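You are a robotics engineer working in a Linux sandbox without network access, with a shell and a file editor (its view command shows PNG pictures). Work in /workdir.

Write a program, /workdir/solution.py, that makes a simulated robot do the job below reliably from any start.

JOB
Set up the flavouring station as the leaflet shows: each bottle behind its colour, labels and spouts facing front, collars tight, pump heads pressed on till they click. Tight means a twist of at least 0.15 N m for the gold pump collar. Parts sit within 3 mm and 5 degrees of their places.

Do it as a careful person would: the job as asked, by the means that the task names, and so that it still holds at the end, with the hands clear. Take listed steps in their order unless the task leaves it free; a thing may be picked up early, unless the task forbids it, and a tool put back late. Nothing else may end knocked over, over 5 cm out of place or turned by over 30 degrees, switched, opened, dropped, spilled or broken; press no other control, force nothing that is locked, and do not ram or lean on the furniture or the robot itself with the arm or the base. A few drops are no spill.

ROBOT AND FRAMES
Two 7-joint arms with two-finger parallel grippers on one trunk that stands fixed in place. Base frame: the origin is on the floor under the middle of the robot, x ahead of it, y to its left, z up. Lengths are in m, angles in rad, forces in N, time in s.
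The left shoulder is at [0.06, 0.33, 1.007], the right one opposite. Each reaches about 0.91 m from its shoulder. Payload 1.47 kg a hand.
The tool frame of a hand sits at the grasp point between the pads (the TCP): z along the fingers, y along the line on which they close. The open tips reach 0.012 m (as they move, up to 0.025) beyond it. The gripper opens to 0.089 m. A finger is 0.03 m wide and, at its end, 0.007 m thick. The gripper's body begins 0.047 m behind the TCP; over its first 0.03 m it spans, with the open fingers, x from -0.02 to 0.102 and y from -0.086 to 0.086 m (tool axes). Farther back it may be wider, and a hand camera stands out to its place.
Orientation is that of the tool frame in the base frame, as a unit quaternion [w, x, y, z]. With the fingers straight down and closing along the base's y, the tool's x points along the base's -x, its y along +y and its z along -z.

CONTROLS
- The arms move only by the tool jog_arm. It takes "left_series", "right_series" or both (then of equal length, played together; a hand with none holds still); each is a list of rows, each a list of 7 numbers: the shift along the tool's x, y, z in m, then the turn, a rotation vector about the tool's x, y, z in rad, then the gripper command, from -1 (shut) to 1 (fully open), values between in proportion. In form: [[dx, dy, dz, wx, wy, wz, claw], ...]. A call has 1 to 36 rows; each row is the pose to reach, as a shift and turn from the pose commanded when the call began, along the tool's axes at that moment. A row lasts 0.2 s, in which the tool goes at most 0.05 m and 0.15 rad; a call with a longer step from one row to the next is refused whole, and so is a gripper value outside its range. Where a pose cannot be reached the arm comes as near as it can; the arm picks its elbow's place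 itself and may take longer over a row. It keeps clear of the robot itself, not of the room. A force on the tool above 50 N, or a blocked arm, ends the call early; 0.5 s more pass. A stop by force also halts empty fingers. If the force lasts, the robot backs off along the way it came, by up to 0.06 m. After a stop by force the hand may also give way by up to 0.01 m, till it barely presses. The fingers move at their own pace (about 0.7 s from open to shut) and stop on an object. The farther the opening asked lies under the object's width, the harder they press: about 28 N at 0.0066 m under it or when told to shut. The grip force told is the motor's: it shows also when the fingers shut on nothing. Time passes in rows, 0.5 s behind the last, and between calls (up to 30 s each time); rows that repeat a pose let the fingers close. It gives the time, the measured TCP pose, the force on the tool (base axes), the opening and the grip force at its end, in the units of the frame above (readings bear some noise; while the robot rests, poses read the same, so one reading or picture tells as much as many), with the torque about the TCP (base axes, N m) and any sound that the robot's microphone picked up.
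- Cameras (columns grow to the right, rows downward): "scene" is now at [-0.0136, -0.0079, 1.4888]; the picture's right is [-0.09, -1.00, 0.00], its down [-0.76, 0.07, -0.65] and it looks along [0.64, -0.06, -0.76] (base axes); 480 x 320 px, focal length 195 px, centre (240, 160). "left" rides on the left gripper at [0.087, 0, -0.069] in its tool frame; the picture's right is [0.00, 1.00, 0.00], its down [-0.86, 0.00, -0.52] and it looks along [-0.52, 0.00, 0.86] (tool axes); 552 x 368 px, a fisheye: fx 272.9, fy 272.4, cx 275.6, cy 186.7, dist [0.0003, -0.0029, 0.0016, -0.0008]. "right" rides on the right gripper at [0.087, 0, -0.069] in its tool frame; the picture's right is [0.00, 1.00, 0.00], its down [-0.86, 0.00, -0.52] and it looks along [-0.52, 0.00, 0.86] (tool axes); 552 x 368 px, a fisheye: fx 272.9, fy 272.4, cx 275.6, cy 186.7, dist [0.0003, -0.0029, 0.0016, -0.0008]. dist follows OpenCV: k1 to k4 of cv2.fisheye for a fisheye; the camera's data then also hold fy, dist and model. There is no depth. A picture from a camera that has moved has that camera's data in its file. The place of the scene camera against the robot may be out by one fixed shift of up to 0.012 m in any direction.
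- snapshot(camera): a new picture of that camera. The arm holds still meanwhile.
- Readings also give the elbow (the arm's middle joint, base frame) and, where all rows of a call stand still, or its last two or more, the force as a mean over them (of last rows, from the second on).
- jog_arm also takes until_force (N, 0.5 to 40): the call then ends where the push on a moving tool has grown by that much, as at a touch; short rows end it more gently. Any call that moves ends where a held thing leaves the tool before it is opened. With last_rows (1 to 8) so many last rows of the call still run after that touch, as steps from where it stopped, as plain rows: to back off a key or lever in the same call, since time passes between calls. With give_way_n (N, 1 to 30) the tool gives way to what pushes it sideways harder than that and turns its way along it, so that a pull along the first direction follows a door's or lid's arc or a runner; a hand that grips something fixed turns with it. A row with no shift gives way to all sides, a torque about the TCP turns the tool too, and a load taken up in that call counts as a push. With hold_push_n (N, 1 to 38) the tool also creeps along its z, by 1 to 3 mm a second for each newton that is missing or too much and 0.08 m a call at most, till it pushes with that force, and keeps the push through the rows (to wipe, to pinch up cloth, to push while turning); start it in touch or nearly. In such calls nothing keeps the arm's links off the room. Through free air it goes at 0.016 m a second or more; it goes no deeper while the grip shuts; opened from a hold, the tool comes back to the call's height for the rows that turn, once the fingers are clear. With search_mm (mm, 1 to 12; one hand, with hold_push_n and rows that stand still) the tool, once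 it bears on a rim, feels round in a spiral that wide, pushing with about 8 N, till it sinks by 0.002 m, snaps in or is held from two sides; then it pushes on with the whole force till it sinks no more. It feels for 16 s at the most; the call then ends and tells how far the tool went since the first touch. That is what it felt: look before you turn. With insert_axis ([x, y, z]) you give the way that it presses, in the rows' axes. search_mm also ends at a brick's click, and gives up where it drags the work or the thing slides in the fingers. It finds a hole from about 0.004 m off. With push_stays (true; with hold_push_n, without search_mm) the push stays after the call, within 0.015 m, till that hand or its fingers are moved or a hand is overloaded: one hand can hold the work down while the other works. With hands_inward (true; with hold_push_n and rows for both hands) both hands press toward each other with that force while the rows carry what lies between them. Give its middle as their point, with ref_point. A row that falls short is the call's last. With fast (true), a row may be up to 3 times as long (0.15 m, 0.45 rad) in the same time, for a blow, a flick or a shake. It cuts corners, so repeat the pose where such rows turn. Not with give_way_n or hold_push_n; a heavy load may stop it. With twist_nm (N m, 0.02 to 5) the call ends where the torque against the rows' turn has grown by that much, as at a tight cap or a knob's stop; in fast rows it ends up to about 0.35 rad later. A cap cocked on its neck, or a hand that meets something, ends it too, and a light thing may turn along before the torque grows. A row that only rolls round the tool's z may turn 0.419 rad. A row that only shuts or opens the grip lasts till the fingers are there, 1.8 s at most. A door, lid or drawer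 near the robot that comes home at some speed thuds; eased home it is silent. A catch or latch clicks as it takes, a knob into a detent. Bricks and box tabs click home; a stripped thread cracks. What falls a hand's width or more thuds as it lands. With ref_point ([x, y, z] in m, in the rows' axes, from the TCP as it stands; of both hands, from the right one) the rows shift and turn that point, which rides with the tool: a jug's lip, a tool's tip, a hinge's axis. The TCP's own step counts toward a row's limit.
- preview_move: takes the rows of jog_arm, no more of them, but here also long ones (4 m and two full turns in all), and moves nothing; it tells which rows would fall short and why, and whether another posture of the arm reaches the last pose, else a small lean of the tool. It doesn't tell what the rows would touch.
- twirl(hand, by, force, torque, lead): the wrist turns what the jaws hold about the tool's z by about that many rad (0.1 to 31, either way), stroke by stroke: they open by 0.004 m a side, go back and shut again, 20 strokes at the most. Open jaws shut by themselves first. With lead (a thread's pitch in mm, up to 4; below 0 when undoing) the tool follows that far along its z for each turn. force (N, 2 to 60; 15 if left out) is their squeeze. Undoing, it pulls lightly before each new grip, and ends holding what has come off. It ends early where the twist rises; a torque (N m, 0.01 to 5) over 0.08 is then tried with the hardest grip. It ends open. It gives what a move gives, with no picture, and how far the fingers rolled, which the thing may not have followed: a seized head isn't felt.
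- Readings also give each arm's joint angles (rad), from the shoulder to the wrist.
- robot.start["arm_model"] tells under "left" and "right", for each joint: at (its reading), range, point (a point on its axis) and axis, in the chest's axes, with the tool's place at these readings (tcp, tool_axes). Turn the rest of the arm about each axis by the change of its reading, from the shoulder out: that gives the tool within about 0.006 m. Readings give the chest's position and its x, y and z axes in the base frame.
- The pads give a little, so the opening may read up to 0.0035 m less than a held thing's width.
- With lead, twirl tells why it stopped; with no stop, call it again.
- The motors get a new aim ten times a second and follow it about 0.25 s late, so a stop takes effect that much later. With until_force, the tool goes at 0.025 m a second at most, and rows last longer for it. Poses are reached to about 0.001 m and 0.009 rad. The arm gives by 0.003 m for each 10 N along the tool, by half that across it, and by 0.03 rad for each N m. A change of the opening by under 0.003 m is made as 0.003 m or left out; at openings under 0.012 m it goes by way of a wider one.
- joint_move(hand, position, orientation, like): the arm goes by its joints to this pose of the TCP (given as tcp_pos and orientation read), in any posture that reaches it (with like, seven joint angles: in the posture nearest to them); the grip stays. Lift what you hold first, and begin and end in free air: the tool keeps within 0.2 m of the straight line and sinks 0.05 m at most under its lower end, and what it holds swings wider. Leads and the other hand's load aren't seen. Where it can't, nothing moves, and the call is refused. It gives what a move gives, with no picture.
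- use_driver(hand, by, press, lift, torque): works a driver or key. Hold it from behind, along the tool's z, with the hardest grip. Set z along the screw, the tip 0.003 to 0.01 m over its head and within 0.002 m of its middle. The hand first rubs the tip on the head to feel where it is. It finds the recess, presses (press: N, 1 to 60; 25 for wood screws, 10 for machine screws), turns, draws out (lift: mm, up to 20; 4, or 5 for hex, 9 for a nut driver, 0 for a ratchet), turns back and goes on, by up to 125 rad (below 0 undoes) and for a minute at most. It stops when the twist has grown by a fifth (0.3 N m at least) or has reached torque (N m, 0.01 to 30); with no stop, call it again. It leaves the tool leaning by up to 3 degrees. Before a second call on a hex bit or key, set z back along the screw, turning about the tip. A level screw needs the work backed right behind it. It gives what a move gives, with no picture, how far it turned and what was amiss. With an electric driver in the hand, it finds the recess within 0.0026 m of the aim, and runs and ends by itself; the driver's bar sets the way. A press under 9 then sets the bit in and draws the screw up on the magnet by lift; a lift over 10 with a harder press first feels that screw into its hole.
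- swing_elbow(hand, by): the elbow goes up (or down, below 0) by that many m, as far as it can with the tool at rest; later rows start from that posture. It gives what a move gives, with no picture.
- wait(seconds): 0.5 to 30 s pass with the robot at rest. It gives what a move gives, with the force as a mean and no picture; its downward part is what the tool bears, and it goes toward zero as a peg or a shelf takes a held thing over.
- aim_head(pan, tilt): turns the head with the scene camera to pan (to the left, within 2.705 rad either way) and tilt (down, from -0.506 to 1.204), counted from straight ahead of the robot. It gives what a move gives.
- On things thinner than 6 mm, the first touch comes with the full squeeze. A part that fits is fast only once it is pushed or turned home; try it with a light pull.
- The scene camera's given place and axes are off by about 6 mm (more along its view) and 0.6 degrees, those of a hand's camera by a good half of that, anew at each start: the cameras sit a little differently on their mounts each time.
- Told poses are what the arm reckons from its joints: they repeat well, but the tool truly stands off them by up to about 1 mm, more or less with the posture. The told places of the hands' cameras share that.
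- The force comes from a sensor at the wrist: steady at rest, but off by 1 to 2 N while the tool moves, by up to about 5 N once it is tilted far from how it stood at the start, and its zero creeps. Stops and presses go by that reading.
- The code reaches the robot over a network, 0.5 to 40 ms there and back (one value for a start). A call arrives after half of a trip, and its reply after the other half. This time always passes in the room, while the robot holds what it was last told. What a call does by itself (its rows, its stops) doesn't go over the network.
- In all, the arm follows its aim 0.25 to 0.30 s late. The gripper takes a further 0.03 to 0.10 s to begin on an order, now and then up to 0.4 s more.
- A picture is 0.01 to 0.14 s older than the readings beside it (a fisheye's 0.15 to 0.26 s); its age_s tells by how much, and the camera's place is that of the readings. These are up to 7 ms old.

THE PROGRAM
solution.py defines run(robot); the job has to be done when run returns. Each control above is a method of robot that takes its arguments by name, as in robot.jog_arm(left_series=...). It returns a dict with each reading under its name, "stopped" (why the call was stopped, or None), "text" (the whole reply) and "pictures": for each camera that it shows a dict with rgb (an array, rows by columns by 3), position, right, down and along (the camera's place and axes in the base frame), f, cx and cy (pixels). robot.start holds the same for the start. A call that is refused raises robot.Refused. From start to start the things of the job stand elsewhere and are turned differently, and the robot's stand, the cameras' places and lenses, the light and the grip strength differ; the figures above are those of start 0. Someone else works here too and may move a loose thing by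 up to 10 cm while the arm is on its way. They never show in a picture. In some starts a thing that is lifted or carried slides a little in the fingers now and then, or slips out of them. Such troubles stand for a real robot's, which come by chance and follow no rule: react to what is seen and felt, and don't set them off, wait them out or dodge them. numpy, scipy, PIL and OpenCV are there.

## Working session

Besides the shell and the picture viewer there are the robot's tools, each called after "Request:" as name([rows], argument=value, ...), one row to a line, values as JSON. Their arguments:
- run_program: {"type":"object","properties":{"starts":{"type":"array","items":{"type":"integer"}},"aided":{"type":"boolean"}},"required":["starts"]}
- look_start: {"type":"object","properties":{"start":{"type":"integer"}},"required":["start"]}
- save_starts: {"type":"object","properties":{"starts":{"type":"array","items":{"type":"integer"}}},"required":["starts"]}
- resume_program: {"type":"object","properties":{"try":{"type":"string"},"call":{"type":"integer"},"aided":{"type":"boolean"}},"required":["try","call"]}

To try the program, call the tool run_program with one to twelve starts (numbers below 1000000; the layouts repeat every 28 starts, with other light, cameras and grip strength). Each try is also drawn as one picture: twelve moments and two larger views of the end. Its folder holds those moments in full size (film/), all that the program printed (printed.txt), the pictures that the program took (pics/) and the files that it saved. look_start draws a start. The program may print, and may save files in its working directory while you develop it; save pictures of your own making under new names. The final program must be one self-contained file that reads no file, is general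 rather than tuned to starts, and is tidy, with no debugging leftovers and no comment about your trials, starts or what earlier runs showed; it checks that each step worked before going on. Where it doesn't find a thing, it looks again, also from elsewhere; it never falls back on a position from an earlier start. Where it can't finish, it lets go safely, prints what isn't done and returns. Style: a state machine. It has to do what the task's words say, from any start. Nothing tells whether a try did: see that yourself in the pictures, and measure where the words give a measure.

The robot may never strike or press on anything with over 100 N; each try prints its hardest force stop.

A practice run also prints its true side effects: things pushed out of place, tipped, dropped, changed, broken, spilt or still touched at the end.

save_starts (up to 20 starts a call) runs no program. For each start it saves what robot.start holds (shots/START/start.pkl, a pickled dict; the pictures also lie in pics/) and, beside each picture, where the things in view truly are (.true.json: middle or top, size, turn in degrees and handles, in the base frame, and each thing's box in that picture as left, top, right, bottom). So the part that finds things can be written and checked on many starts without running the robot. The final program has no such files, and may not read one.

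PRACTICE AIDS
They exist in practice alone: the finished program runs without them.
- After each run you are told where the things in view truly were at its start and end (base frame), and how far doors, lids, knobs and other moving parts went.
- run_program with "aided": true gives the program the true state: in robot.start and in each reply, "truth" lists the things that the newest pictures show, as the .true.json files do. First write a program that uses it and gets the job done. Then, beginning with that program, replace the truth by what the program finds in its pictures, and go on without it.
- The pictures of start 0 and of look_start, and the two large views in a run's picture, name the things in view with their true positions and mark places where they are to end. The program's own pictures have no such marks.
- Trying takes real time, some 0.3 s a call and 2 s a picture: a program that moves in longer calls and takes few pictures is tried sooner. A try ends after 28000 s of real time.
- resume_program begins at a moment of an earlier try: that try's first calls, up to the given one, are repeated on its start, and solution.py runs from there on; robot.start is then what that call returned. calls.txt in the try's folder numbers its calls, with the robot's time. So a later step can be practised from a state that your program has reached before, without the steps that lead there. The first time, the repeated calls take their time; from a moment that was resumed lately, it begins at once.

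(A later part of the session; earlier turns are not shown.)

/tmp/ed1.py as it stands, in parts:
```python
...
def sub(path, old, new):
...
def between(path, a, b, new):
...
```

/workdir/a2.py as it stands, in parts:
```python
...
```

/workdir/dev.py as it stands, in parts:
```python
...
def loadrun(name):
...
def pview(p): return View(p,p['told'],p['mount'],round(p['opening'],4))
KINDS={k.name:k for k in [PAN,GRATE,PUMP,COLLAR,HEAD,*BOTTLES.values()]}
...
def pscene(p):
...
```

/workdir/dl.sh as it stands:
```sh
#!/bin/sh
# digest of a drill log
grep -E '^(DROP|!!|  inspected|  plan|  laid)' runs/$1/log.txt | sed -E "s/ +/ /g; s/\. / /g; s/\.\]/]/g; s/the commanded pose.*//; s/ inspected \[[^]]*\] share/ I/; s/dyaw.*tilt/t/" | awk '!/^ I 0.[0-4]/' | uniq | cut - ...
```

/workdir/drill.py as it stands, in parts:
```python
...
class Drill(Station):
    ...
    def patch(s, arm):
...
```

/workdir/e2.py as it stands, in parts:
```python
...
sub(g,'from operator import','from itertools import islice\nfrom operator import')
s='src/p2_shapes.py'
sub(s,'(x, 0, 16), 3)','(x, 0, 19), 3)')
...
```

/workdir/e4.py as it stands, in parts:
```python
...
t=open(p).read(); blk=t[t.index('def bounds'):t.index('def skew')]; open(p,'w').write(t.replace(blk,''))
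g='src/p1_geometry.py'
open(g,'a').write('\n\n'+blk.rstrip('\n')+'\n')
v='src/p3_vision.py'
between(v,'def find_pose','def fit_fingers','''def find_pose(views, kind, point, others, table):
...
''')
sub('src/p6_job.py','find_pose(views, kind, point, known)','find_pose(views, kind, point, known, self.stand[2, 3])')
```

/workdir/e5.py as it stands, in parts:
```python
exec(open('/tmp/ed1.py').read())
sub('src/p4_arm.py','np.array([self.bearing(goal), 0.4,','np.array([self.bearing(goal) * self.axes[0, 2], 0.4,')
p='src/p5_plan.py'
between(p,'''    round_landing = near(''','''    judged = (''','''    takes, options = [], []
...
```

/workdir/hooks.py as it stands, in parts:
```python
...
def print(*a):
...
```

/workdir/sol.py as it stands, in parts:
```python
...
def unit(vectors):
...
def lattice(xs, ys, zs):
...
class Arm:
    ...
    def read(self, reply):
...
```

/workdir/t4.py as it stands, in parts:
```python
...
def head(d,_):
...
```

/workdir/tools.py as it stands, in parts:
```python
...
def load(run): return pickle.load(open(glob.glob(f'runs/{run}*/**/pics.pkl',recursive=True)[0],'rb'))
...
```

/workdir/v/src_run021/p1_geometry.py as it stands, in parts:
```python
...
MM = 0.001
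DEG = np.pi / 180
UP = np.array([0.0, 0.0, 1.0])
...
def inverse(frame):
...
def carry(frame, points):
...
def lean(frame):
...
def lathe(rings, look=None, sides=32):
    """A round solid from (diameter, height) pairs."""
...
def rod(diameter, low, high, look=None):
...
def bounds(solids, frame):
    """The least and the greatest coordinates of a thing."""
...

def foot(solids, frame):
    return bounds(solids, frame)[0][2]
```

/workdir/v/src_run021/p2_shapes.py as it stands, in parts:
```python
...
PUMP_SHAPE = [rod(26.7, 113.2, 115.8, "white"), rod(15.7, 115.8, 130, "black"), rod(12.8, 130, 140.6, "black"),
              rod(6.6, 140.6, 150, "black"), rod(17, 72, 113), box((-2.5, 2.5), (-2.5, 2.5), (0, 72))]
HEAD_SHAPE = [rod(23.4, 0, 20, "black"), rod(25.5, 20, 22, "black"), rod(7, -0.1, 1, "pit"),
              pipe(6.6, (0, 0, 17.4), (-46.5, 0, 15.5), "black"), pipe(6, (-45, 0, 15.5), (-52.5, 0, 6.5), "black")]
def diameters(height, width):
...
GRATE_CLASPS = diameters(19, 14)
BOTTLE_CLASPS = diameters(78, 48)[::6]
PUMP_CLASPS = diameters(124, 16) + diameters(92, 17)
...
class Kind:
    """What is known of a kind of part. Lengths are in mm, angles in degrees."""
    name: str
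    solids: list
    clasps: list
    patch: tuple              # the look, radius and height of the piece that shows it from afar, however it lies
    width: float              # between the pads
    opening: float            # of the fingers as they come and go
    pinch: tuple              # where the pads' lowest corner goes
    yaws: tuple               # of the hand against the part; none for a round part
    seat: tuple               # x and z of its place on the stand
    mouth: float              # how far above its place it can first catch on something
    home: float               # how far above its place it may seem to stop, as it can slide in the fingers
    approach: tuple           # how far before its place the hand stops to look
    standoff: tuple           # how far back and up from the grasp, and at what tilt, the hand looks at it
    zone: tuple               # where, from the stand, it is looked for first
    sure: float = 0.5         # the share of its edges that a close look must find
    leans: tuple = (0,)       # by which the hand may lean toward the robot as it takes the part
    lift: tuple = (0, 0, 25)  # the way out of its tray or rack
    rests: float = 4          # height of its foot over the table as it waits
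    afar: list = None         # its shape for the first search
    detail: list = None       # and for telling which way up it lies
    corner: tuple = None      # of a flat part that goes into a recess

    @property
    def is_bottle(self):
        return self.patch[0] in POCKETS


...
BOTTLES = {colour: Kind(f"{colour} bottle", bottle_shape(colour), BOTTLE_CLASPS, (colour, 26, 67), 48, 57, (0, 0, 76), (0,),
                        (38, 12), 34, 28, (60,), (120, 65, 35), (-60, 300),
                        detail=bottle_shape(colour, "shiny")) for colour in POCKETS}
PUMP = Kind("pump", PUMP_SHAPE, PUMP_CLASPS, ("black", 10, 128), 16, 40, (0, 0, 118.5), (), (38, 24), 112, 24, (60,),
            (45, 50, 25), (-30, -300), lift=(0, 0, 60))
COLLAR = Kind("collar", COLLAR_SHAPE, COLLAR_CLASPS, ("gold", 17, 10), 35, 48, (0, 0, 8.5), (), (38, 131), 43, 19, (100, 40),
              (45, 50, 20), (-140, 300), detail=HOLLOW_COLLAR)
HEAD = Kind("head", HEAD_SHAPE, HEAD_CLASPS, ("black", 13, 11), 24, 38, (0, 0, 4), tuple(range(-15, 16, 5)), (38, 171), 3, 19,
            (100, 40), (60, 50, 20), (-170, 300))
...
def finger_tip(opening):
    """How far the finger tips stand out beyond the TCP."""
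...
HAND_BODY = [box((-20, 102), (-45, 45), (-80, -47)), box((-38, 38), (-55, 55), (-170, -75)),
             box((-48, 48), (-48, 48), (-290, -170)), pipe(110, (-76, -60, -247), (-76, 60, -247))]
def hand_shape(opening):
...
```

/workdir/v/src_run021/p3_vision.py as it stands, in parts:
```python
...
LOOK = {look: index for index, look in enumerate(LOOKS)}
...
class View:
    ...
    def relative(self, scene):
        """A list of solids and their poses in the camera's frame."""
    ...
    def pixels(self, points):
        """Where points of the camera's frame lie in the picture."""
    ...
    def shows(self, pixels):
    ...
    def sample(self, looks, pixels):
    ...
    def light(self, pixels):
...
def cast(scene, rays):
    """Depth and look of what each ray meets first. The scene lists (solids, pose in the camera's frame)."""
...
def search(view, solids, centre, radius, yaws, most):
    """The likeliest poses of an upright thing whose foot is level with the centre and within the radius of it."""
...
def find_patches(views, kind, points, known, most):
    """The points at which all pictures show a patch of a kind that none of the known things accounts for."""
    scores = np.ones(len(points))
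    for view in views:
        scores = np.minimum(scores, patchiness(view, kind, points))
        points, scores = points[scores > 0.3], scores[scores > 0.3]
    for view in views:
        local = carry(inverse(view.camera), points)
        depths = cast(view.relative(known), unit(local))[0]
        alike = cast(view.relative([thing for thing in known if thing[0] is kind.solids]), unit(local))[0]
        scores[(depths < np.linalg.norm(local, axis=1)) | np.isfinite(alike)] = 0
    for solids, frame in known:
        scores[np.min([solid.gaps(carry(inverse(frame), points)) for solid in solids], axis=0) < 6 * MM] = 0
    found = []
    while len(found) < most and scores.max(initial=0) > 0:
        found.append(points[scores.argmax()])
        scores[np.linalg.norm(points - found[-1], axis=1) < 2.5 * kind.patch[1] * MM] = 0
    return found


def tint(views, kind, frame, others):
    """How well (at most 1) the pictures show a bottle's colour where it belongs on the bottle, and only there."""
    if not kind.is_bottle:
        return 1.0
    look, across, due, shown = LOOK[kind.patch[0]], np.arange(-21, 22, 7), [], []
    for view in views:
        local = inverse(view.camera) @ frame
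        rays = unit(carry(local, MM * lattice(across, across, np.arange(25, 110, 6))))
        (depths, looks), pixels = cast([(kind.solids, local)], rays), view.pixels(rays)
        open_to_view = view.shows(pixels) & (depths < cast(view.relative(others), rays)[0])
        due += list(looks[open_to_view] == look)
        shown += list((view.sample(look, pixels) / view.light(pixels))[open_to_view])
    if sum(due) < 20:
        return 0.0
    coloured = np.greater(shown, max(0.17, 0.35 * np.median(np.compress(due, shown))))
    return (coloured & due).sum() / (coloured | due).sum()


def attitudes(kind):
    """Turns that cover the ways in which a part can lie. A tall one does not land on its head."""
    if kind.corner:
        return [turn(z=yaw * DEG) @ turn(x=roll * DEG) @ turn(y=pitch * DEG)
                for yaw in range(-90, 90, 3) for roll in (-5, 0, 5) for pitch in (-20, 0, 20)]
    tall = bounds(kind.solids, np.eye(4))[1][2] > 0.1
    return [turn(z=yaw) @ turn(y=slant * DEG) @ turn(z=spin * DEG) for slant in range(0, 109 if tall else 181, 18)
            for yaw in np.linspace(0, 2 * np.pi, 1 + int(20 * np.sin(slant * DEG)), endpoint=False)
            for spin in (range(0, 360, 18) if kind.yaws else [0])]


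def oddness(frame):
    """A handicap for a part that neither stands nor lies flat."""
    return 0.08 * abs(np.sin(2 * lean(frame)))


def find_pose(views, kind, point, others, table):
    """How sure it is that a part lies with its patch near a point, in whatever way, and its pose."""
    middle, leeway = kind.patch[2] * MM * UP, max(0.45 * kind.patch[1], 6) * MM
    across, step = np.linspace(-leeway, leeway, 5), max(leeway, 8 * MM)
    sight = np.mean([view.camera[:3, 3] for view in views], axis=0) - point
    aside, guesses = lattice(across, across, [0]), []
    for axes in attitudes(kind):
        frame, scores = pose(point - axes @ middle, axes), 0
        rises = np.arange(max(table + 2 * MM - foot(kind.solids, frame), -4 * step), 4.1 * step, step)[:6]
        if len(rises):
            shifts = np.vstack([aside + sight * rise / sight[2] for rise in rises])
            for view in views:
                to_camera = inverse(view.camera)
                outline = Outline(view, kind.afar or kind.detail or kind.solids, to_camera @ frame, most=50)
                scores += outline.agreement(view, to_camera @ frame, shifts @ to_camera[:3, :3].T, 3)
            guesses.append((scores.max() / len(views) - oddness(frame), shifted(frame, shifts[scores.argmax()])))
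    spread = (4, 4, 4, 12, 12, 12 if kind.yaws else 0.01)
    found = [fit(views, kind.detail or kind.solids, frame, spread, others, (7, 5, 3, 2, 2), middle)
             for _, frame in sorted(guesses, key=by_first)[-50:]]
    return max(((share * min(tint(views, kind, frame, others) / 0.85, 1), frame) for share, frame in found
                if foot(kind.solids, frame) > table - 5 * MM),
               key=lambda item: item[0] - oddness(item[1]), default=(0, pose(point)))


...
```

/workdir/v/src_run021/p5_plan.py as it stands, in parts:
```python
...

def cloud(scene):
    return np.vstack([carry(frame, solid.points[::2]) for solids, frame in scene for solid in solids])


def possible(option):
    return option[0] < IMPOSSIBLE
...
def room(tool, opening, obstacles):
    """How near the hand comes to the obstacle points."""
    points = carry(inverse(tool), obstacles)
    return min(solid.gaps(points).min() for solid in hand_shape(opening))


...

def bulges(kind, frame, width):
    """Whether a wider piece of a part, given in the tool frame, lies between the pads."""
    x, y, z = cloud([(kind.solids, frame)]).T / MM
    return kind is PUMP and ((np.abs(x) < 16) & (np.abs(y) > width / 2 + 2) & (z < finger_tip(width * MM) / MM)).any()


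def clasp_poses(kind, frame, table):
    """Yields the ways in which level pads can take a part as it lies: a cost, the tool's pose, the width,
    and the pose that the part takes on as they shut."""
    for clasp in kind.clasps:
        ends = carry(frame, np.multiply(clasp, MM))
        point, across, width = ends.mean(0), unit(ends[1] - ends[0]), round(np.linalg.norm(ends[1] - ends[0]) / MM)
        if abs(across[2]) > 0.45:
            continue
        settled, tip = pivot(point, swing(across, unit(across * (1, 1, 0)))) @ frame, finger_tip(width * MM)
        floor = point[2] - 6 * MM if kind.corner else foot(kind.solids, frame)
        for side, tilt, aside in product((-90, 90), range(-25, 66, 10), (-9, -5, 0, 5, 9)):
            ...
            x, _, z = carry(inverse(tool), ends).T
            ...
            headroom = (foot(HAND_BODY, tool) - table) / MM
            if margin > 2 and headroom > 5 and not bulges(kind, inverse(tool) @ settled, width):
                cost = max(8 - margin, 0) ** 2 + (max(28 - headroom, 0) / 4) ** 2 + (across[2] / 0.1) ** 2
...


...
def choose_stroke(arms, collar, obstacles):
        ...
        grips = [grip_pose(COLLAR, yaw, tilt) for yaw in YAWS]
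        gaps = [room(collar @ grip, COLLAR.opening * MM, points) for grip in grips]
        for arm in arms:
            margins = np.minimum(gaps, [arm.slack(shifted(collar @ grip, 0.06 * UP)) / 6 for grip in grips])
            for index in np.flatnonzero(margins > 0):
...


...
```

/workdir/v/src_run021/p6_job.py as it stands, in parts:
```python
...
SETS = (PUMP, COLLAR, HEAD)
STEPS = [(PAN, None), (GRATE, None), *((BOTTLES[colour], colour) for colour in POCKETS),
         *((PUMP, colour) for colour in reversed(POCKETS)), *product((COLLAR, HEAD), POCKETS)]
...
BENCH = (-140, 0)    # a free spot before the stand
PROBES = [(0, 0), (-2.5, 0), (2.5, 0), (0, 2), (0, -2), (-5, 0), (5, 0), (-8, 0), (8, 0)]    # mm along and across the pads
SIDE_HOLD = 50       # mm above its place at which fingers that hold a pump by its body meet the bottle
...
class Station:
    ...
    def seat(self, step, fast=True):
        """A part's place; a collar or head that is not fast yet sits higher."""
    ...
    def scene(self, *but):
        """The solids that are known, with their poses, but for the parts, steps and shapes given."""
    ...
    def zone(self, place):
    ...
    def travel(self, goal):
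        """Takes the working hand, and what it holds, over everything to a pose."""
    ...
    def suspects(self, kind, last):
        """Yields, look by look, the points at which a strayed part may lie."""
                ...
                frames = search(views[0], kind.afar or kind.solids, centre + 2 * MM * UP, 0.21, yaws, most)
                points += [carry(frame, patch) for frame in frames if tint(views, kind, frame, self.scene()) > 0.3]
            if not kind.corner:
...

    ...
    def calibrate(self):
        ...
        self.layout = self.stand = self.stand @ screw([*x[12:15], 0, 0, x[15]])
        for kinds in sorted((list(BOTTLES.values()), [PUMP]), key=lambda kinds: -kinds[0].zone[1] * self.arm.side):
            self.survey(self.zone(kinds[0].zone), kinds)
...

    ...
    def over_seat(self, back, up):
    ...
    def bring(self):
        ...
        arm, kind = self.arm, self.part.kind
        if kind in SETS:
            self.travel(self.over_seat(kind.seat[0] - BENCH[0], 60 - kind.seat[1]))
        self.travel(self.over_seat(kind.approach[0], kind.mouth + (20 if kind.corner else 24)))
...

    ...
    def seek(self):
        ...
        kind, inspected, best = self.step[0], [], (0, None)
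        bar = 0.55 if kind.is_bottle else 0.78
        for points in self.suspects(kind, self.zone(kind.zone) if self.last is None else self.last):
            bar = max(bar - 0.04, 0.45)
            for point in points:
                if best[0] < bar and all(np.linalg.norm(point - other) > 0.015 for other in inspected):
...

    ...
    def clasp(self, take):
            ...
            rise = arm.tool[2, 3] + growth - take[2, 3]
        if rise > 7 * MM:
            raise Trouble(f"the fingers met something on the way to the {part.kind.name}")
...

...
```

View /workdir/v/a.png

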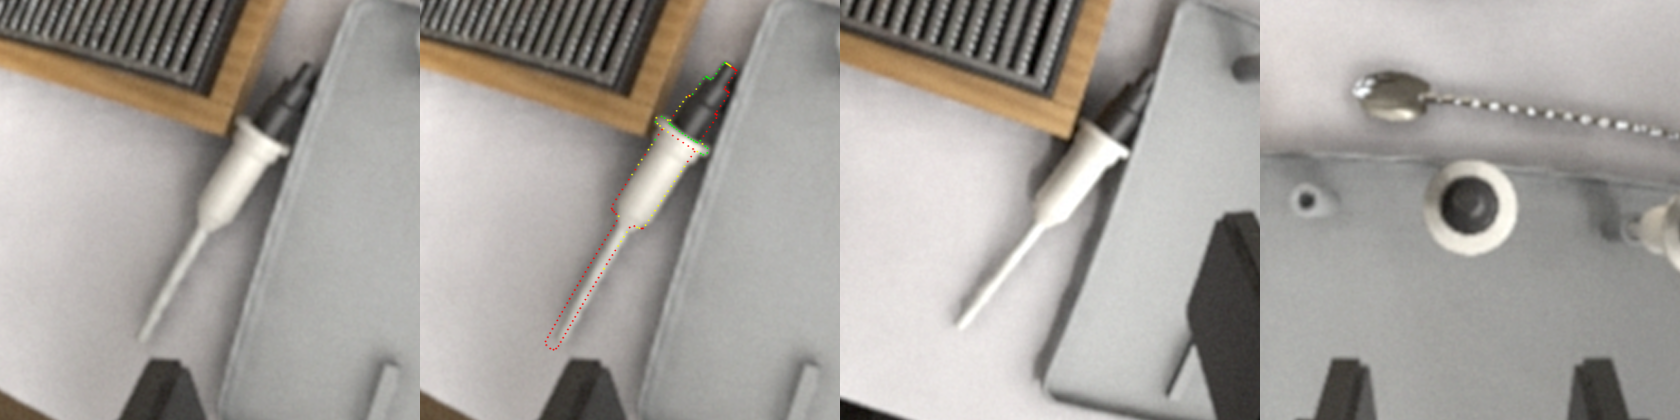

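```bash
cd /workdir && cat > /tmp/e12.py <<'E'
exec(open('/tmp/ed1.py').read())
V='src/p3_vision.py'; J='src/p6_job.py'; S='src/p2_shapes.py'; P='src/p5_plan.py'; G='src/p1_geometry.py'
sub(S,'''HEAD_SHAPE = [''','''WHOLE_PUMP = PUMP_SHAPE[:4] + [rod(19, 106, 113.2, "white"), lathe([(7, 75), (16.2, 81), (16.2, 106)], "white"),
                               lathe([(5, 0), (5, 75)], "white", 12)]
HEAD_SHAPE = [''')
sub(S,"(-30, -300), lift=(0, 0, 60))","(-30, -300), lift=(0, 0, 60), detail=WHOLE_PUMP)")
sub(P,'''def cloud(scene):
    return np.vstack([carry(frame, solid.points[::2]) for solids, frame in scene for solid in solids])


''','')
sub(G,'''def foot(solids, frame):
    return bounds(solids, frame)[0][2]
''','''def foot(solids, frame):
    return bounds(solids, frame)[0][2]


def cloud(scene):
    """Points on the edges of a scene, which is a list of shapes with their poses."""
    return np.vstack([carry(frame, solid.points[::2]) for solids, frame in scene for solid in solids])


def gaps(scene, points):
    """How far each point is from a scene, at the least; below zero inside a solid."""
    return np.min([solid.gaps(carry(inverse(frame), points)) for solids, frame in scene for solid in solids], axis=0)
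''')
sub(V,'''    for solids, frame in known:
        scores[np.min([solid.gaps(carry(inverse(frame), points)) for solid in solids], axis=0) < 6 * MM] = 0
''','''    scores[gaps(known, points) < 6 * MM] = 0
''')
sub(P,'''    points = carry(inverse(tool), obstacles)
    return min(solid.gaps(points).min() for solid in hand_shape(opening))
''','''    return gaps([(hand_shape(opening), np.eye(4))], carry(inverse(tool), obstacles)).min()
''')
sub(P,'''        gaps = [room(''','''        rooms = [room(''')
sub(P,"np.minimum(gaps, [arm","np.minimum(rooms, [arm")
sub(V,'''def find_pose(''','''def plausible(kind, frame, others, table):
    """Whether a part could rest in a pose: on something, and not inside anything unless it stands in a hole."""
    points = cloud([(kind.solids, frame)])
    spaces, above = gaps(others, points), points[:, 2].min() - table
    if kind.is_bottle and lean(frame) > 135 * DEG and above > 3 * MM:
        return False
    return above > -5 * MM and min(above, spaces.min()) < 14 * MM and (lean(frame) < 25 * DEG or np.mean(spaces < -4 * MM) < 0.1)


def find_pose(''')
sub(V,"if foot(kind.solids, frame) > table - 5 * MM),","if plausible(kind, frame, others, table)),")
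sub(V,''' A tall one does not land on its head."""''','"""')
sub(V,'''    tall = bounds(kind.solids, np.eye(4))[1][2] > 0.1
''','')
sub(V,"range(0, 109 if tall else 181, 18)","range(0, 109 if kind is PUMP else 181, 18)")
E
python3 /tmp/e12.py && ./build.sh && cat > s17.py <<'E'
from dev import *
import re
# test set of inspect pairs from logs
C=[]
for run in ['021_start%d'%s for s in (101,104,107,108,2,9,13,22)]:
    P=loadrun(run); last=None
    for l in open('runs/%s/log.txt'%run):
        m=re.search(r'pic (\d+)',l)
        if m: last=int(m[1])
        m=re.search(r'inspected .* share (\S+) at \[([^\]]*)\] z \[([^\]]*)\]',l)
        if m and float(m[1])>=0.42 or m and 'bottle' in STEPS[P[last]['step']][0].name and float(m[1])>.2:
            C.append((run,last-1,STEPS[P[last]['step']][0].name,float(m[1]),np.array(m[2].split(),float),np.array(m[3].split(),float),P[last-1],P[last]))
pickle.dump(C,open('v/strays2.pkl','wb')); import collections; print(collections.Counter(c[2] for c in C))
E
python3 s17.py; cat > s18.py <<'E'
from dev import *
import sys,time
C=[c for c in pickle.load(open('v/strays2.pkl','rb')) if sys.argv[2] in c[2]]
I=lambda a:str(np.round(a).astype(int).tolist()).replace(' ','')
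for run,i,name,old,at,z,p,q in C[int(sys.argv[1])::2]:
    kind=KINDS[name]; V=[pview(p),pview(q)]
    sh,F=find_pose(V,kind,p['note'],pscene(p).scene(),p['stand'][2,3]); c=carry(inverse(p['stand']),carry(F,kind.patch[2]*MM*UP))*1e3
    same=np.linalg.norm(c-at)<8 and F[:3,2]@z>90
    print(run[9:],i,'%.2f>%.2f'%(old,sh),*([I(c),I(F[:3,2]*100)] if sh>.42 or old>.6 else []),'' if same or sh<.42 else 'was '+I(z),flush=True)
E
export OMP_NUM_THREADS=1; (timeout 570 python3 s18.py 0 pump > /tmp/o0 &  timeout 570 python3 s18.py 1 pump > /tmp/o1; wait); sort -k1,1n -k2,2n /tmp/o0 /tmp/o1 | paste -sd';' | cut -c1-4000
```

```text
Counter({'pump': 72, 'orange bottle': 37, 'head': 21, 'green bottle': 19, 'blue bottle': 6, 'collar': 5, 'drip pan': 5, 'red bottle': 3})
9 111 0.77>0.78 [40,-199,11] [61,76,-21] ;9 116 0.79>0.82 [40,-199,12] [62,76,-21] ;9 121 0.80>0.80 [40,-199,11] [63,75,-20] ;22 59 0.43>0.66 [-55,-157,18] [95,-29,8] was [98,-18,13];22 63 0.45>0.31 ;22 65 0.45>0.36 ;22 69 0.45>0.66 [-55,-157,18] [95,-29,10] was [96,-26,3];22 73 0.47>0.33 ;22 77 0.45>0.28 ;22 79 0.42>0.26 ;22 112 0.58>0.32 ;22 114 0.49>0.35 ;22 116 0.60>0.36 ;22 118 0.59>0.36 ;22 122 0.43>0.29 ;22 124 0.59>0.65 [-55,-157,19] [95,-29,9] ;22 126 0.48>0.31 ;22 128 0.42>0.31 ;22 132 0.42>0.28 ;22 134 0.49>0.32 ;22 153 0.42>0.31 ;22 155 0.58>0.65 [-55,-157,18] [95,-29,8] ;22 163 0.48>0.37 ;22 169 0.44>0.31 ;22 171 0.48>0.28 ;22 188 0.62>0.65 [-55,-157,18] [95,-29,9] ;22 190 0.49>0.26 ;22 192 0.42>0.34 ;22 194 0.48>0.27 ;22 198 0.42>0.30 ;22 200 0.44>0.25 ;22 206 0.44>0.35 ;22 208 0.45>0.24 ;22 216 0.50>0.34 ;104 77 0.42>0.34 ;104 79 0.47>0.33 ;104 81 0.50>0.43 [-19,4,42] [35,-94,3] was [97,1,-25];104 83 0.49>0.47 [-18,-114,65] [-6,-93,36] was [100,-1,-1];104 87 0.46>0.31 ;104 97 0.43>0.34 ;104 99 0.47>0.29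 ;104 101 0.42>0.28 ;104 121 0.66>0.55 [-33,-36,76] [-26,-82,51] was [99,1,13];104 128 0.55>0.45 [-13,-100,36] [-5,-98,20] was [-20,-98,4];104 130 0.62>0.49 [-27,-72,60] [8,-100,6] was [-2,-99,-15];104 132 0.63>0.46 [-29,-85,36] [2,-100,3] was [-3,-94,-35];104 136 0.52>0.36 ;104 146 0.44>0.36 ;104 148 0.47>0.32 ;104 152 0.44>0.32 ;104 159 0.56>0.32 ;104 165 0.44>0.33 ;104 177 0.48>0.31 ;104 179 0.43>0.37 ;104 183 0.46>0.33 ;104 193 0.65>0.36 [-3,-109,46] [100,2,-2] ;104 198 0.58>0.39 ;104 200 0.47>0.32 ;104 202 0.48>0.37 ;104 208 0.44>0.35 ;104 218 0.48>0.30 ;104 220 0.45>0.36 ;104 234 0.49>0.45 [-18,-129,66] [-5,-95,31] was [96,-2,-26];104 240 0.43>0.24 ;107 114 0.43>0.46 [-62,-95,26] [-99,-12,-1] ;107 118 0.51>0.36 ;107 126 0.46>0.42 ;107 128 0.44>0.45 [-12,-86,39] [2,-100,-1] was [55,83,-8];107 146 0.57>0.60 [-38,-108,47] [95,3,32] ;107 148 0.48>0.45 [-14,-108,51] [96,2,29] was [-97,20,-15];107 152 0.49>0.36 ;107 154 0.53>0.52 [-19,-14,29] [15,-98,-11] was [-4,96,-29]
```

```bash
cd /workdir && cat > /tmp/e13.py <<'E'
exec(open('/tmp/ed1.py').read())
V='src/p3_vision.py'; J='src/p6_job.py'
between(V,'def tint(','def attitudes','''def tint(views, kind, frame, others):
    """How well (at most 1) the pictures show a bottle's colour where it belongs on the bottle, and only there."""
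    look, across, due, shown = LOOK[kind.patch[0]], np.arange(-21, 22, 7), [], []
    for view in views:
        local = inverse(view.camera) @ frame
        rays = unit(carry(local, MM * lattice(across, across, np.arange(25, 110, 6))))
        (depths, looks), pixels = cast([(kind.solids, local)], rays), view.pixels(rays)
        open_to_view = view.shows(pixels) & (depths < cast(view.relative(others), rays)[0])
        due += list(looks[open_to_view] == look)
        shown += list((view.sample(look, pixels) / view.light(pixels))[open_to_view])
    if sum(due) < 20:
        return 0.0
    coloured = np.greater(shown, max(0.17, 0.35 * np.median(np.compress(due, shown))))
    return (coloured & due).sum() / (coloured | due).sum()


def contrast(view, frame):
    """How much lighter than its top a pump's body is in a picture."""
    top, body = (view.light(view.pixels(carry(inverse(view.camera) @ frame, MM * lattice([0], [0], np.arange(*span)))))
                 for span in ((120, 138), (82, 110)))
    return np.percentile(body, 20) / np.median(top)


def likeness(views, kind, frame, others):
    """How well (at most 1) a part's surfaces look as they should."""
    if kind.is_bottle:
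        return min(tint(views, kind, frame, others) / 0.85, 1)
    if kind is PUMP and lean(frame) > 25 * DEG:
        return np.clip(max(contrast(view, frame) for view in views) - 1.1, 0, 1)
    return 1


''')
sub(V,"share * min(tint(views, kind, frame, others) / 0.85, 1)","share * likeness(views, kind, frame, others)")
sub(J,"if tint(views, kind, frame, self.scene()) > 0.3]","if likeness(views, kind, frame, self.scene()) > 0.35]")
E
grep -q "def contrast" src/p3_vision.py || python3 /tmp/e13.py; ./build.sh; export OMP_NUM_THREADS=1; (timeout 570 python3 s18.py 0 pump > /tmp/o0 &  timeout 570 python3 s18.py 1 pump > /tmp/o1; wait); sort -k1,1n -k2,2n /tmp/o0 /tmp/o1 | awk '{split($3,a,">"); if (a[2]>0.36) print}' | paste -sd';' | cut -c1-3000
```

```text
9 111 0.77>0.78 [40,-199,11] [61,76,-21] ;9 116 0.79>0.82 [40,-199,12] [62,76,-21] ;9 121 0.80>0.80 [40,-199,11] [63,75,-20] ;22 59 0.43>0.66 [-55,-157,18] [95,-29,8] was [98,-18,13];22 69 0.45>0.66 [-55,-157,18] [95,-29,10] was [96,-26,3];22 124 0.59>0.65 [-55,-157,19] [95,-29,9] ;22 155 0.58>0.65 [-55,-157,18] [95,-29,8] ;22 163 0.48>0.37 ;22 188 0.62>0.65 [-55,-157,18] [95,-29,9] ;104 121 0.66>0.46 [-49,-36,127] [-36,-10,93] was [99,1,13];104 179 0.43>0.37 ;104 202 0.48>0.37 ;107 146 0.57>0.60 [-38,-108,47] [95,3,32] 
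```

```bash
cd /workdir && export OMP_NUM_THREADS=1; (timeout 570 python3 s12.py 0 pump > /tmp/o0 &  timeout 570 python3 s12.py 1 pump > /tmp/o1; wait); cat /tmp/o0 /tmp/o1
```

```text
9/0 247 pump 0.33 90/0 4s BAD [-39. -83.  13.]; 9/10 78 pump 0.76 84/85 3s ; 9/10 373 pump 0.72 86/85 3s ; 9/10 391 pump 0.58 85/85 3s BAD [ 30. -56.   2.]; 9/10 419 pump 0.75 85/85 3s BAD [ 33. -21.   1.]; 9/5 115 pump 0.68 96/95 2s ; 9/5 194 pump 0.27 85/96 2s BAD [-19.  -5.   0.]; 9/5 212 pump 0.21 88/96 3s BAD [ 74. -57.  14.]; 9/5 380 pump 0.74 85/85 2s ; 9/0 142 pump 0.70 79/80 3s ; 9/10 125 pump 0.75 84/85 3s ; 9/10 378 pump 0.65 86/85 3s BAD [ 30. -57.   2.]; 9/10 401 pump 0.66 86/85 3s BAD [ 29. -59.   3.]; 9/19 103 pump 0.76 86/85 3s ; 9/5 111 pump 0.23 93/95 2s BAD [ 90. -32.   0.]; 9/5 190 pump 0.27 89/96 2s BAD [104.  38.   9.]; 9/5 198 pump 0.68 96/96 2s ; 9/5 216 pump 0.23 88/73 3s BAD [10. -2.  1.]; 9/5 591 pump 0.78 85/85 2s ; 
```

```bash
cd /workdir && export OMP_NUM_THREADS=1; (timeout 575 python3 s18.py 0 orange > /tmp/o0 &  timeout 575 python3 s18.py 1 orange > /tmp/o1; wait); sort -k1,1n -k2,2n /tmp/o0 /tmp/o1 | paste -sd';' | cut -c1-3000
```

```text
2 36 0.37>0.24 ;2 42 0.59>0.59 [-45,362,29] [-20,98,1] ;2 46 0.67>0.67 [-138,5,64] [1,-2,100] ;2 50 0.65>0.65 [-140,1,64] [0,0,100] ;101 46 0.50>0.50 [-71,525,25] [-16,99,-3] ;101 58 0.56>0.56 [-132,9,65] [-1,1,100] ;101 62 0.56>0.56 [-138,0,63] [-1,-3,100] ;107 81 0.31>0.23 ;107 83 0.30>0.20 ;107 85 0.33>0.26 ;107 87 0.62>0.62 [-60,343,29] [-41,91,3] ;107 91 0.65>0.65 [-141,-2,64] [-2,1,100] ;108 36 0.38>0.20 ;108 40 0.36>0.20 ;108 42 0.52>0.52 [-143,369,50] [-86,37,35] was [86,-36,-36];108 46 0.22>0.74 [-143,3,59] [2,-1,-100] was [-15,11,98];108 48 0.38>0.19 ;108 50 0.37>0.23 ;108 52 0.58>0.14 ;108 57 0.23>0.75 [-146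,0,59] [-1,-4,-100] was [-21,4,98];108 63 0.32>0.15 ;108 65 0.39>0.19 ;108 69 0.21>0.16 ;108 73 0.31>0.12 ;108 77 0.41>0.09 ;108 79 0.34>0.32 ;108 83 0.43>0.00 ;108 89 0.37>0.15 ;108 103 0.31>0.30 ;108 111 0.29>0.26 ;108 113 0.29>0.13 ;108 125 0.42>0.19 ;108 129 0.27>0.12 ;108 137 0.34>0.18 ;108 139 0.24>0.18 ;108 141 0.35>0.14 ;108 145 0.25>0.25 
```

```bash
cd /workdir; for s in 9 13 101; do echo "=== $s"; W=120 ./dl.sh 021_start$s 1 60 | grep -v "drill drop"; done; grep -h '^!!' runs/021_start{2,22,104,107,108}/log.txt | grep -v -i "drill\|pick_up" | cut -c1-90 | sort | uniq -c; python3 a2.py 021 bottle; grep -h "  dip" runs/021_*/log.txt | cut -c3-30 | paste -sd' '
```

```text
=== 9
DROP drip pan [-99.5 -61.1 48.7]
 I 0.51 at [ 66.7 -97.5 18.2] z [ -0 -2 100] x [ 1 -100 -2] -
 I 1.00 at [41.3 -0.3 30.2] z [ 5 6 100] x [100 -2 -5] -
 plan left w 3 yaw -91 tilt 25 -> yaw -80 tilt 20 lean 1 heading 10
!! pick_up: the fingers met something on the way to the drip pan
 I 0.99 at [ 52.1 -16.7 20.1] z [ -2 -1 100] x [100 1 2] -
 plan right w 3 yaw 90 tilt 45 -> yaw 80 tilt 42 lean 2 heading -10
!! pick_up: the right hand does not reach its goal
 I 0.92 at [-108.1 -59.5 13.2] z [ -4 5 100] x [100 8 3] -
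 plan left w 3 yaw -86 tilt 5 -> yaw -80 tilt 2 lean 0 heading 10
 laid lean 0 heading 10 foot -1.9
 I 0.95 at [-135.9 -0.2 5.5] z [ -4 0 100] x [98 17 4] -
!! DRILL OK drip pan 6
DROP green bottle [-25 166.9 75.1]
 plan left w 48 yaw 72 tilt -5 -> yaw -60 tilt 75 lean 8 heading 30
!! pick_up: the fingers met something on the way to the green bottle
 I 0.52 at [-92.7 285.4 29.7] z [32 95 4] x [-95 32 -2] -
 plan left w 48 yaw -109 tilt 35 -> yaw 80 tilt -50 lean 3 heading -10
 laid lean 2 heading -10 foot 0.6
 I 0.52 at [-140 -1.9 63.7] z [ -3 3 100] x [18 98 -2] -
 plan right w 48 yaw 79 tilt 15 -> yaw 10 tilt 15 lean 1 heading 10
 laid lean 1 heading 10 foot -3.7
 I 0.58 at [-139.3 0.1 65.8] z [ -2 1 100] x [98 19 2] -
!! DRILL OK green bottle 5
DROP pump on the red bottle [ -36.1 -286 63.3]
 I 0.77 at [ 39.8 -199.2 11.3] z [ 61 77 -20] x [-12 -17 -98] -
 plan right w 17 yaw 52 tilt -5 -> yaw 30 tilt 80 lean 17 heading 30
!! pick_up: the fingers met something on the way to the pump
 I 0.79 at [ 39.7 -199 11.5] z [ 62 76 -21] x [ -8 -20 -98] -
 plan right w 17 yaw 45 tilt -15 -> yaw 30 tilt 82 lean 6 heading -0
!! pick_up: the fingers met something on the way to the pump
 I 0.80 at [ 39.9 -199.4 11.4] z [ 62 76 -20] x [ -8 -20 -98] -
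 plan right w 16 yaw 45 tilt -5 -> yaw 30 tilt 90 lean 8 heading -0
!! DRILL OK pump on the red bottle 6
DROP collar on the green bottle at lift
 I 0.88 at [-124.2 359.4 14.8] z [ 2 2 100] x [100 -0 -2] -
!! DRILL OK collar on the green bottle 1
DROP head on the green bottle at lift
 I 0.82 at [-152.1 351.7 14.9] z [ 3 -2 100] x [100 4 -3] -
!! DRILL OK head on the green bottle 1
=== 13
DROP red bottle at lift
 I 0.64 at [-24.7 283.9 67.1] z [ -0 1 100] x [100 -6 0] -
!! DRILL OK red bottle 1
DROP green bottle [-18.6 69.7 73.4]
 I 0.62 at [-112.3 83.2 34.4] z [-93 -6 -36] x [-36 -1 93] -
 plan left w 48 yaw 3 tilt 65 -> yaw 50 tilt -45 lean 1 heading 50
 laid lean 2 heading 50 foot -4.3
 I 0.64 at [-141 0.7 64.4] z [ -2 3 100] x [63 78 -1] -
 plan right w 48 yaw 51 tilt 15 -> yaw 0 tilt 15 lean 0 heading 0
 laid lean 0 heading 0 foot -2.5
 I 0.63 at [-139.5 0 64.6] z [ -1 2 100] x [100 1 1] -
!! bring: the left hand was stopped: stopped (left hand): the held thing left the tool; 
 I 0.61 at [-65 2.2 54.2] z [84 7 53] x [ 53 2 -85] -
 plan right w 48 yaw 4 tilt 25 -> yaw 0 tilt 78 lean 5 heading 0
 laid lean 5 heading -0 foot -2.2
 I 0.62 at [-143.4 0.1 65 ] z [ -1 2 100] x [100 1 1] -
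!! DRILL OK green bottle 5
DROP collar on the green bottle [-120.3 175.8 54.7]
 I 0.73 at [-100.9 238.7 16.3] z [ -0 0 -100] x [-62 -78 0] -
 plan left w 35 yaw -24 tilt -25 -> yaw -30 tilt 63 lean 93 heading -105
 laid lean 93 heading -105 foot 4.0
 I 0.97 at [-142.9 -1.9 18 ] z [ 87 -50 3] x [ 3 -0 -100] -
 plan left w 36 yaw -30 tilt -15 -> yaw -30 tilt 63 lean 11 heading -30
 laid lean 11 heading -30 foot 1.0
 I 0.91 at [-143.7 -1.3 9.4] z [ -0 -0 100] x [-22 97 0] -
!! DRILL OK collar on the green bottle 3
!! locate: the collar is not where it was
DROP head on the red bottle at lift
 I 0.92 at [-138.6 260.4 15.4] z [ 2 -4 100] x [100 7 -2] -
!! DRILL OK head on the red bottle 1
DROP head on the orange bottle [-129.1 98.5 101.3]
 I 0.91 at [-97.9 0.2 12.6] z [ 1 1 -100] x [82 57 2] -
 plan left w 67 yaw -55 tilt 55 -> yaw -90 tilt -32 lean 93 heading 0
 laid lean 93 heading 0 foot -0.1
 I 0.87 at [-123.4 1.2 12.9] z [ 0 100 3] x [99 -1 17] -
 plan right w 67 yaw 90 tilt 5 -> yaw 80 tilt 63 lean 31 heading -10
 laid lean 31 heading -10 foot -0.3
 I 0.92 at [-124.7 -14.2 11 ] z [ 2 -2 100] x [ 96 -28 -2] -
!! DRILL OK head on the orange bottle 3
=== 101
DROP orange bottle [-22 398.7 73.3]
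 I 0.50 at [-71.3 525 25.5] z [-16 99 -3] x [ -9 2 100] -
 plan left w 48 yaw -81 tilt 25 -> yaw 50 tilt -50 lean 17 heading 50
 laid lean 17 heading 50 foot -3.3
 I 0.56 at [-131.7 8.8 65 ] z [ -1 1 100] x [65 76 0] -
 plan right w 48 yaw 50 tilt 15 -> yaw 0 tilt 15 lean 0 heading -0
 laid lean 0 heading 0 foot -2.1
 I 0.56 at [-138.2 0.3 63.4] z [ -1 -3 100] x [100 1 1] -
!! DRILL OK orange bottle 3
DROP head on the red bottle [-139.5 100.1 52.5]
 I 0.92 at [-134.3 50.5 11.5] z [ 1 1 -100] x [ 15 -99 -1] -
 plan left w 67 yaw 9 tilt -15 -> yaw -30 tilt 63 lean 102 heading -120
!! pick_up: the fingers do not hold the head
 I 0.98 at [-140.4 -40 12 ] z [ 1 2 -100] x [ 7 -100 -2] -
 plan right w 67 yaw 4 tilt 55 -> yaw 120 tilt -30 lean 95 heading 30
 laid lean 95 heading 30 foot 6.9
 I 0.87 at [-130.7 2.9 12.1] z [ 51 -86 0] x [85 50 14] -
 plan left w 67 yaw -60 tilt -5 -> yaw -70 tilt 63 lean 22 heading 20
 laid lean 23 heading 20 foot 4.5
 I 0.85 at [-128.1 17.6 10.6] z [ 2 3 100] x [92 39 -3] -
!! DRILL OK head on the red bottle 5
DROP head on the green bottle [-61.9 33 198.2]
 I 0.83 at [-116.4 -12.8 12.2] z [-29 -96 2] x [ 95 -28 15] -
 plan left w 67 yaw -107 tilt -5 -> yaw -70 tilt 63 lean 21 heading 20
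 laid lean 21 heading 20 foot 4.5
 I 0.89 at [-128.3 16 11.7] z [ 1 1 100] x [89 45 -2] -
!! DRILL OK head on the green bottle 2
      1 !! a orange bottle is nowhere to be seen
      1 !! bring: the left hand was stopped: stopped (left hand): the held thing left the tool; th
      1 !! grasp: the fingers met something on the way to the collar
      2 !! locate: the green bottle is not where it was
101 b:l40 866 | r:l30 867 | g:l25 864 | o:l20 895
104 b:r20 865 | r:l25 865 | o:l20 864
107 b:l20 865 | r:l20 865 | g:l20 866 | o:l20 864
108 b:l50 865 | r:l35 866 | g:l30 866
t13 b:l35 895 | r:l30 866 | g:l20 865 | o:l20 864
rt2 b:r20 866 | r:l30 866 | g:l20 866 | o:r20 865
t22 b:l25 864 | r:l20 896 | g:l20 864 | o:l20 864
rt9 b:l20 865 | r:l20 864 | g:r25 865 | o:l20 864
dip True height 0.8 dip True height 0.7 dip True height 0.5 dip True height -1.1 dip True height 0.7 dip True height -1.3 dip True height 0.2 dip True height -2.2 dip True height -0.1 dip True height -0.7 dip True height 0.2 dip True height -1.4 dip False height 11.9 dip True height -0.3 dip True height -1.5 dip True height -0.5 dip True height -0.8
```

```bash
cd /workdir && cat > /tmp/e14.py <<'E'
exec(open('/tmp/ed1.py').read())
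V='src/p3_vision.py'; J='src/p6_job.py'; S='src/p2_shapes.py'; P='src/p5_plan.py'
between(V,'def plausible(','def find_pose','''def plausible(kind, frame, others, table):
    """Whether a part could rest in a pose: on something, and inside nothing but a hole that is meant for it."""
    points = cloud([(kind.solids, frame)])
    spaces, heights = gaps(others, points), points[:, 2] - table
    if kind.is_bottle and lean(frame) > 135 * DEG and heights.min() > 3 * MM:
        return False
    in_hole = heights < 21 * MM if kind.corner else (kind.is_bottle or kind is PUMP) and lean(frame) < 25 * DEG
    sunk = np.mean((spaces < -4 * MM) & np.logical_not(in_hole))
    return heights.min() > -5 * MM and min(heights.min(), spaces.min()) < 14 * MM and sunk < 0.1


''')
sub(S,"BOTTLE_CLASPS = diameters(78, 48)[::6]","BOTTLE_CLASPS = [clasp for height in (78, 56, 34) for clasp in diameters(height, 48)[::6]]")
sub(S,'''    sure: float = 0.5         # the share of its edges that a close look must find
''','''    sure: float = 0.5         # the share of its edges that a close look must find
    found: float = 0.74       # and a look at it when it has strayed
''')
sub(S,'''(-60, 300),
                        detail=''','''(-60, 300), found=0.48,
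                        detail=''')
sub(S,"lift=(0, 0, 60), detail=WHOLE_PUMP)","found=0.56, lift=(0, 0, 60), detail=WHOLE_PUMP)")
sub(J,'''        bar = 0.55 if kind.is_bottle else 0.78
        for points in self.suspects(kind, self.zone(kind.zone) if self.last is None else self.last):
            bar = max(bar - 0.04, 0.45)
''','''        for looks, points in enumerate(self.suspects(kind, self.zone(kind.zone) if self.last is None else self.last)):
            bar = max(kind.found - 0.04 * looks, 0.45)
''')
sub(J,'''        for kinds in sorted((list(BOTTLES.values()), [PUMP]), key''','''        for kinds in sorted((list(BOTTLES.values()), [COLLAR, HEAD], [PUMP]), key''')
sub(J,"if rise > 7 * MM:","if rise > min(0.4 * self.width + 6, 20) * MM:")
sub(J,"self.travel(self.over_seat(kind.seat[0] - BENCH[0], 60 - kind.seat[1]))","self.travel(self.over_seat(kind.seat[0] - LANES[kind], 60 - kind.seat[1]))")
sub(J,'''PROBES = ''','''LANES = {PUMP: -105, COLLAR: -140, HEAD: -140}    # x at which these are carried along before the stand
PROBES = ''')
sub(J,"if kind in SETS:\n            self.travel","if kind in LANES:\n            self.travel")
between(P,'def bulges(','def clasp_poses','''def in_the_way(kind, frame, width):
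    """Whether a part, given in the tool frame, meets the gripper's body or has a wider piece between the pads."""
    points = cloud([(kind.solids, frame)])
    x, y, z = points.T / MM
    bulges = kind is PUMP and ((np.abs(x) < 16) & (np.abs(y) > width / 2 + 2) & (z < finger_tip(width * MM) / MM)).any()
    return bulges or HAND_BODY[0].gaps(points).min() < 2 * MM


''')
sub(P,"not bulges(kind,","not in_the_way(kind,")
E
python3 /tmp/e14.py && ./build.sh && cat s3.py | head -60; grep -n "def survey" -A10 src/p6_job.py
```

```text
from dev import *
import time,sys
class R: start=pickle.load(open('shots/0/start.pkl','rb'))
rng=np.random.default_rng(int(sys.argv[1]))
d=lambda T:'yaw %4.0f tilt %3.0f'%(np.arctan2(*ahead(T)[1::-1])/DEG,np.arctan2(T[:3,2]@ahead(T),-T[2,2])/DEG)
for kind,rots in ((HEAD,[(90,0),(-90,0),(180,0),(0,0)]),(COLLAR,[(90,0),(180,0)]),(PUMP,[(88,0)]*3),(BOTTLES['red'],[(90,0),(0,90),(0,0)]),(PAN,[(0,10)]),(GRATE,[(0,10)])):
  for a,b in rots:
    st=Station(R); st.stand=st.layout=pose((rng.uniform(.64,.74),rng.uniform(-.09,.1),.75)); st.done=STEPS[:[s[0] for s in STEPS].index(kind)]
    F=pose(axes=turn(z=rng.uniform(-3.14,3.14) if not kind.corner else .3)@turn(x=a*DEG)@turn(y=b*DEG)); lo,hi=bounds(kind.solids,F)
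    F=shifted(F,carry(st.stand,(rng.uniform(-.19,-.14),rng.uniform(-.15,.15),0))-np.r_[(lo+hi)[:2]/2,lo[2]]); t=time.time()
    for k in range(3):
        try: arm,take,land,w,settled=choose_regrasp(st.arms,kind,F,st.bench[:3,3],st.seat(st.step),cloud(st.scene()),[])
        except Trouble as e: print(kind.name,e); break
        L=land@inverse(take)@settled
        q0=arm.chain.posture(shifted(take,.2*UP)); way=[arm.chain.way(a_,b_) for a_,b_ in ((arm.chain.posture(arm.home),shifted(take,.2*UP)),(q0,shifted(take,.04*UP)),(q0,shifted(land,.2*UP)),(arm.chain.posture(shifted(land,.2*UP)),shifted(land,.05*UP)))]
        print(kind.name[:6],a,b,arm.name[0],'w',w,d(take),'->',d(land),'lean %.0f head %.0f fall %.0f'%(lean(L)/DEG,heading(L)/DEG,1e3*(foot(kind.solids,L)-.75)),[w and len(w) for w in way],'stiff %.0f %.0f'%(stiffness(arm,take),stiffness(arm,land)),'%.0fs'%(time.time()-t))
        F=shifted(L,(.75-foot(kind.solids,L))*UP)
        if lean(L)<.1 and abs(skew(kind,L))<.5: break
183:    def survey(self, centre, kinds):
184-        """Looks round a point for the missing parts of some kinds, from two places if need be."""
185-        self.take_arm(self.arms[0 if centre[1] > 0 else 1])
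186-        for shift in ((-120 * kinds[0].is_bottle, 0, 0), (-40, -110 * self.arm.side, 0)):
187-            if any(map(self.missing, kinds)):
188-                view = self.look_at(centre, shift=shift)
189-                for kind in filter(self.missing, kinds):
190-                    self.spot(view, kind, centre)
191-
192-    def look_twice(self, kind, centre, away):
193-        """Two pictures of a point from different sides. A bottle's colour shows only at a slant."""
```

```bash
cd /workdir && export OMP_NUM_THREADS=1; (timeout 500 python3 s3.py 1 > /tmp/o0 & timeout 500 python3 s3.py 2 > /tmp/o1; wait); grep -h "red\|pump\|no hand" /tmp/o0 /tmp/o1 | cut -c1-130; wc -l /tmp/o0 /tmp/o1; timeout 200 python3 mock.py 5 2>&1 | tail -3
```

```text
pump 88 0 l w 17 yaw  -46 tilt -15 -> yaw  -20 tilt  72 lean 0 head 70 fall 24 [6, 2, 6, 1] stiff 0 0 3s
pump 88 0 r w 17 yaw  -80 tilt -25 -> yaw   30 tilt  63 lean 1 head 120 fall 24 [2, 1, 4, 1] stiff 0 0 3s
pump 88 0 l w 17 yaw  -57 tilt -15 -> yaw  -10 tilt  72 lean 1 head 80 fall 24 [3, 1, 4, 1] stiff 0 0 3s
red bo 90 0 l w 48 yaw    1 tilt -25 -> yaw  -80 tilt  65 lean 0 head 10 fall 0 [4, 1, 9, 1] stiff 0 0 6s
red bo 0 90 l w 48 yaw -111 tilt -25 -> yaw    0 tilt  65 lean 0 head -0 fall 0 [4, 1, 8, 1] stiff 0 0 4s
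red bo 0 0 l w 48 yaw  -50 tilt  15 -> yaw -170 tilt  15 lean 0 head 10 fall 0 [4, 2, 2, 1] stiff 0 0 5s
pump 88 0 l w 17 yaw  -25 tilt  -5 -> yaw  -10 tilt  80 lean 3 head 80 fall 24 [4, 1, 6, 1] stiff 0 0 3s
pump 88 0 l w 17 yaw  -56 tilt -15 -> yaw  -20 tilt  72 lean 1 head 70 fall 24 [5, 1, 4, 1] stiff 0 0 4s
pump 88 0 l w 17 yaw   29 tilt -15 -> yaw  -20 tilt  72 lean 0 head 70 fall 24 [4, 1, 5, 1] stiff 0 0 3s
red bo 90 0 r w 48 yaw  -12 tilt  55 -> yaw  100 tilt -35 lean 0 head 10 fall 0 [5, 9, 7, 1] stiff 0 0 5s
red bo 0 90 r w 48 yaw  143 tilt -25 -> yaw    0 tilt  65 lean 0 head -0 fall -0 [4, 1, 8, 1] stiff 0 0 5s
red bo 0 0 l w 48 yaw    6 tilt  15 -> yaw  -80 tilt  15 lean 0 head 10 fall 0 [4, 1, 2, 1] stiff 0 0 4s
  20 /tmp/o0
  21 /tmp/o1
  41 total
5 [0.69 0.1 ] gt 0 done 18 calls 787 hops 300 elbow out 0.14 r21 r15 l20 l20 l20 l20 l20 l30 r30 r25 l20 r30/100 l20 l20/100 l20 l20/100 l20 l20/100 l25 l20 l20 l20
```

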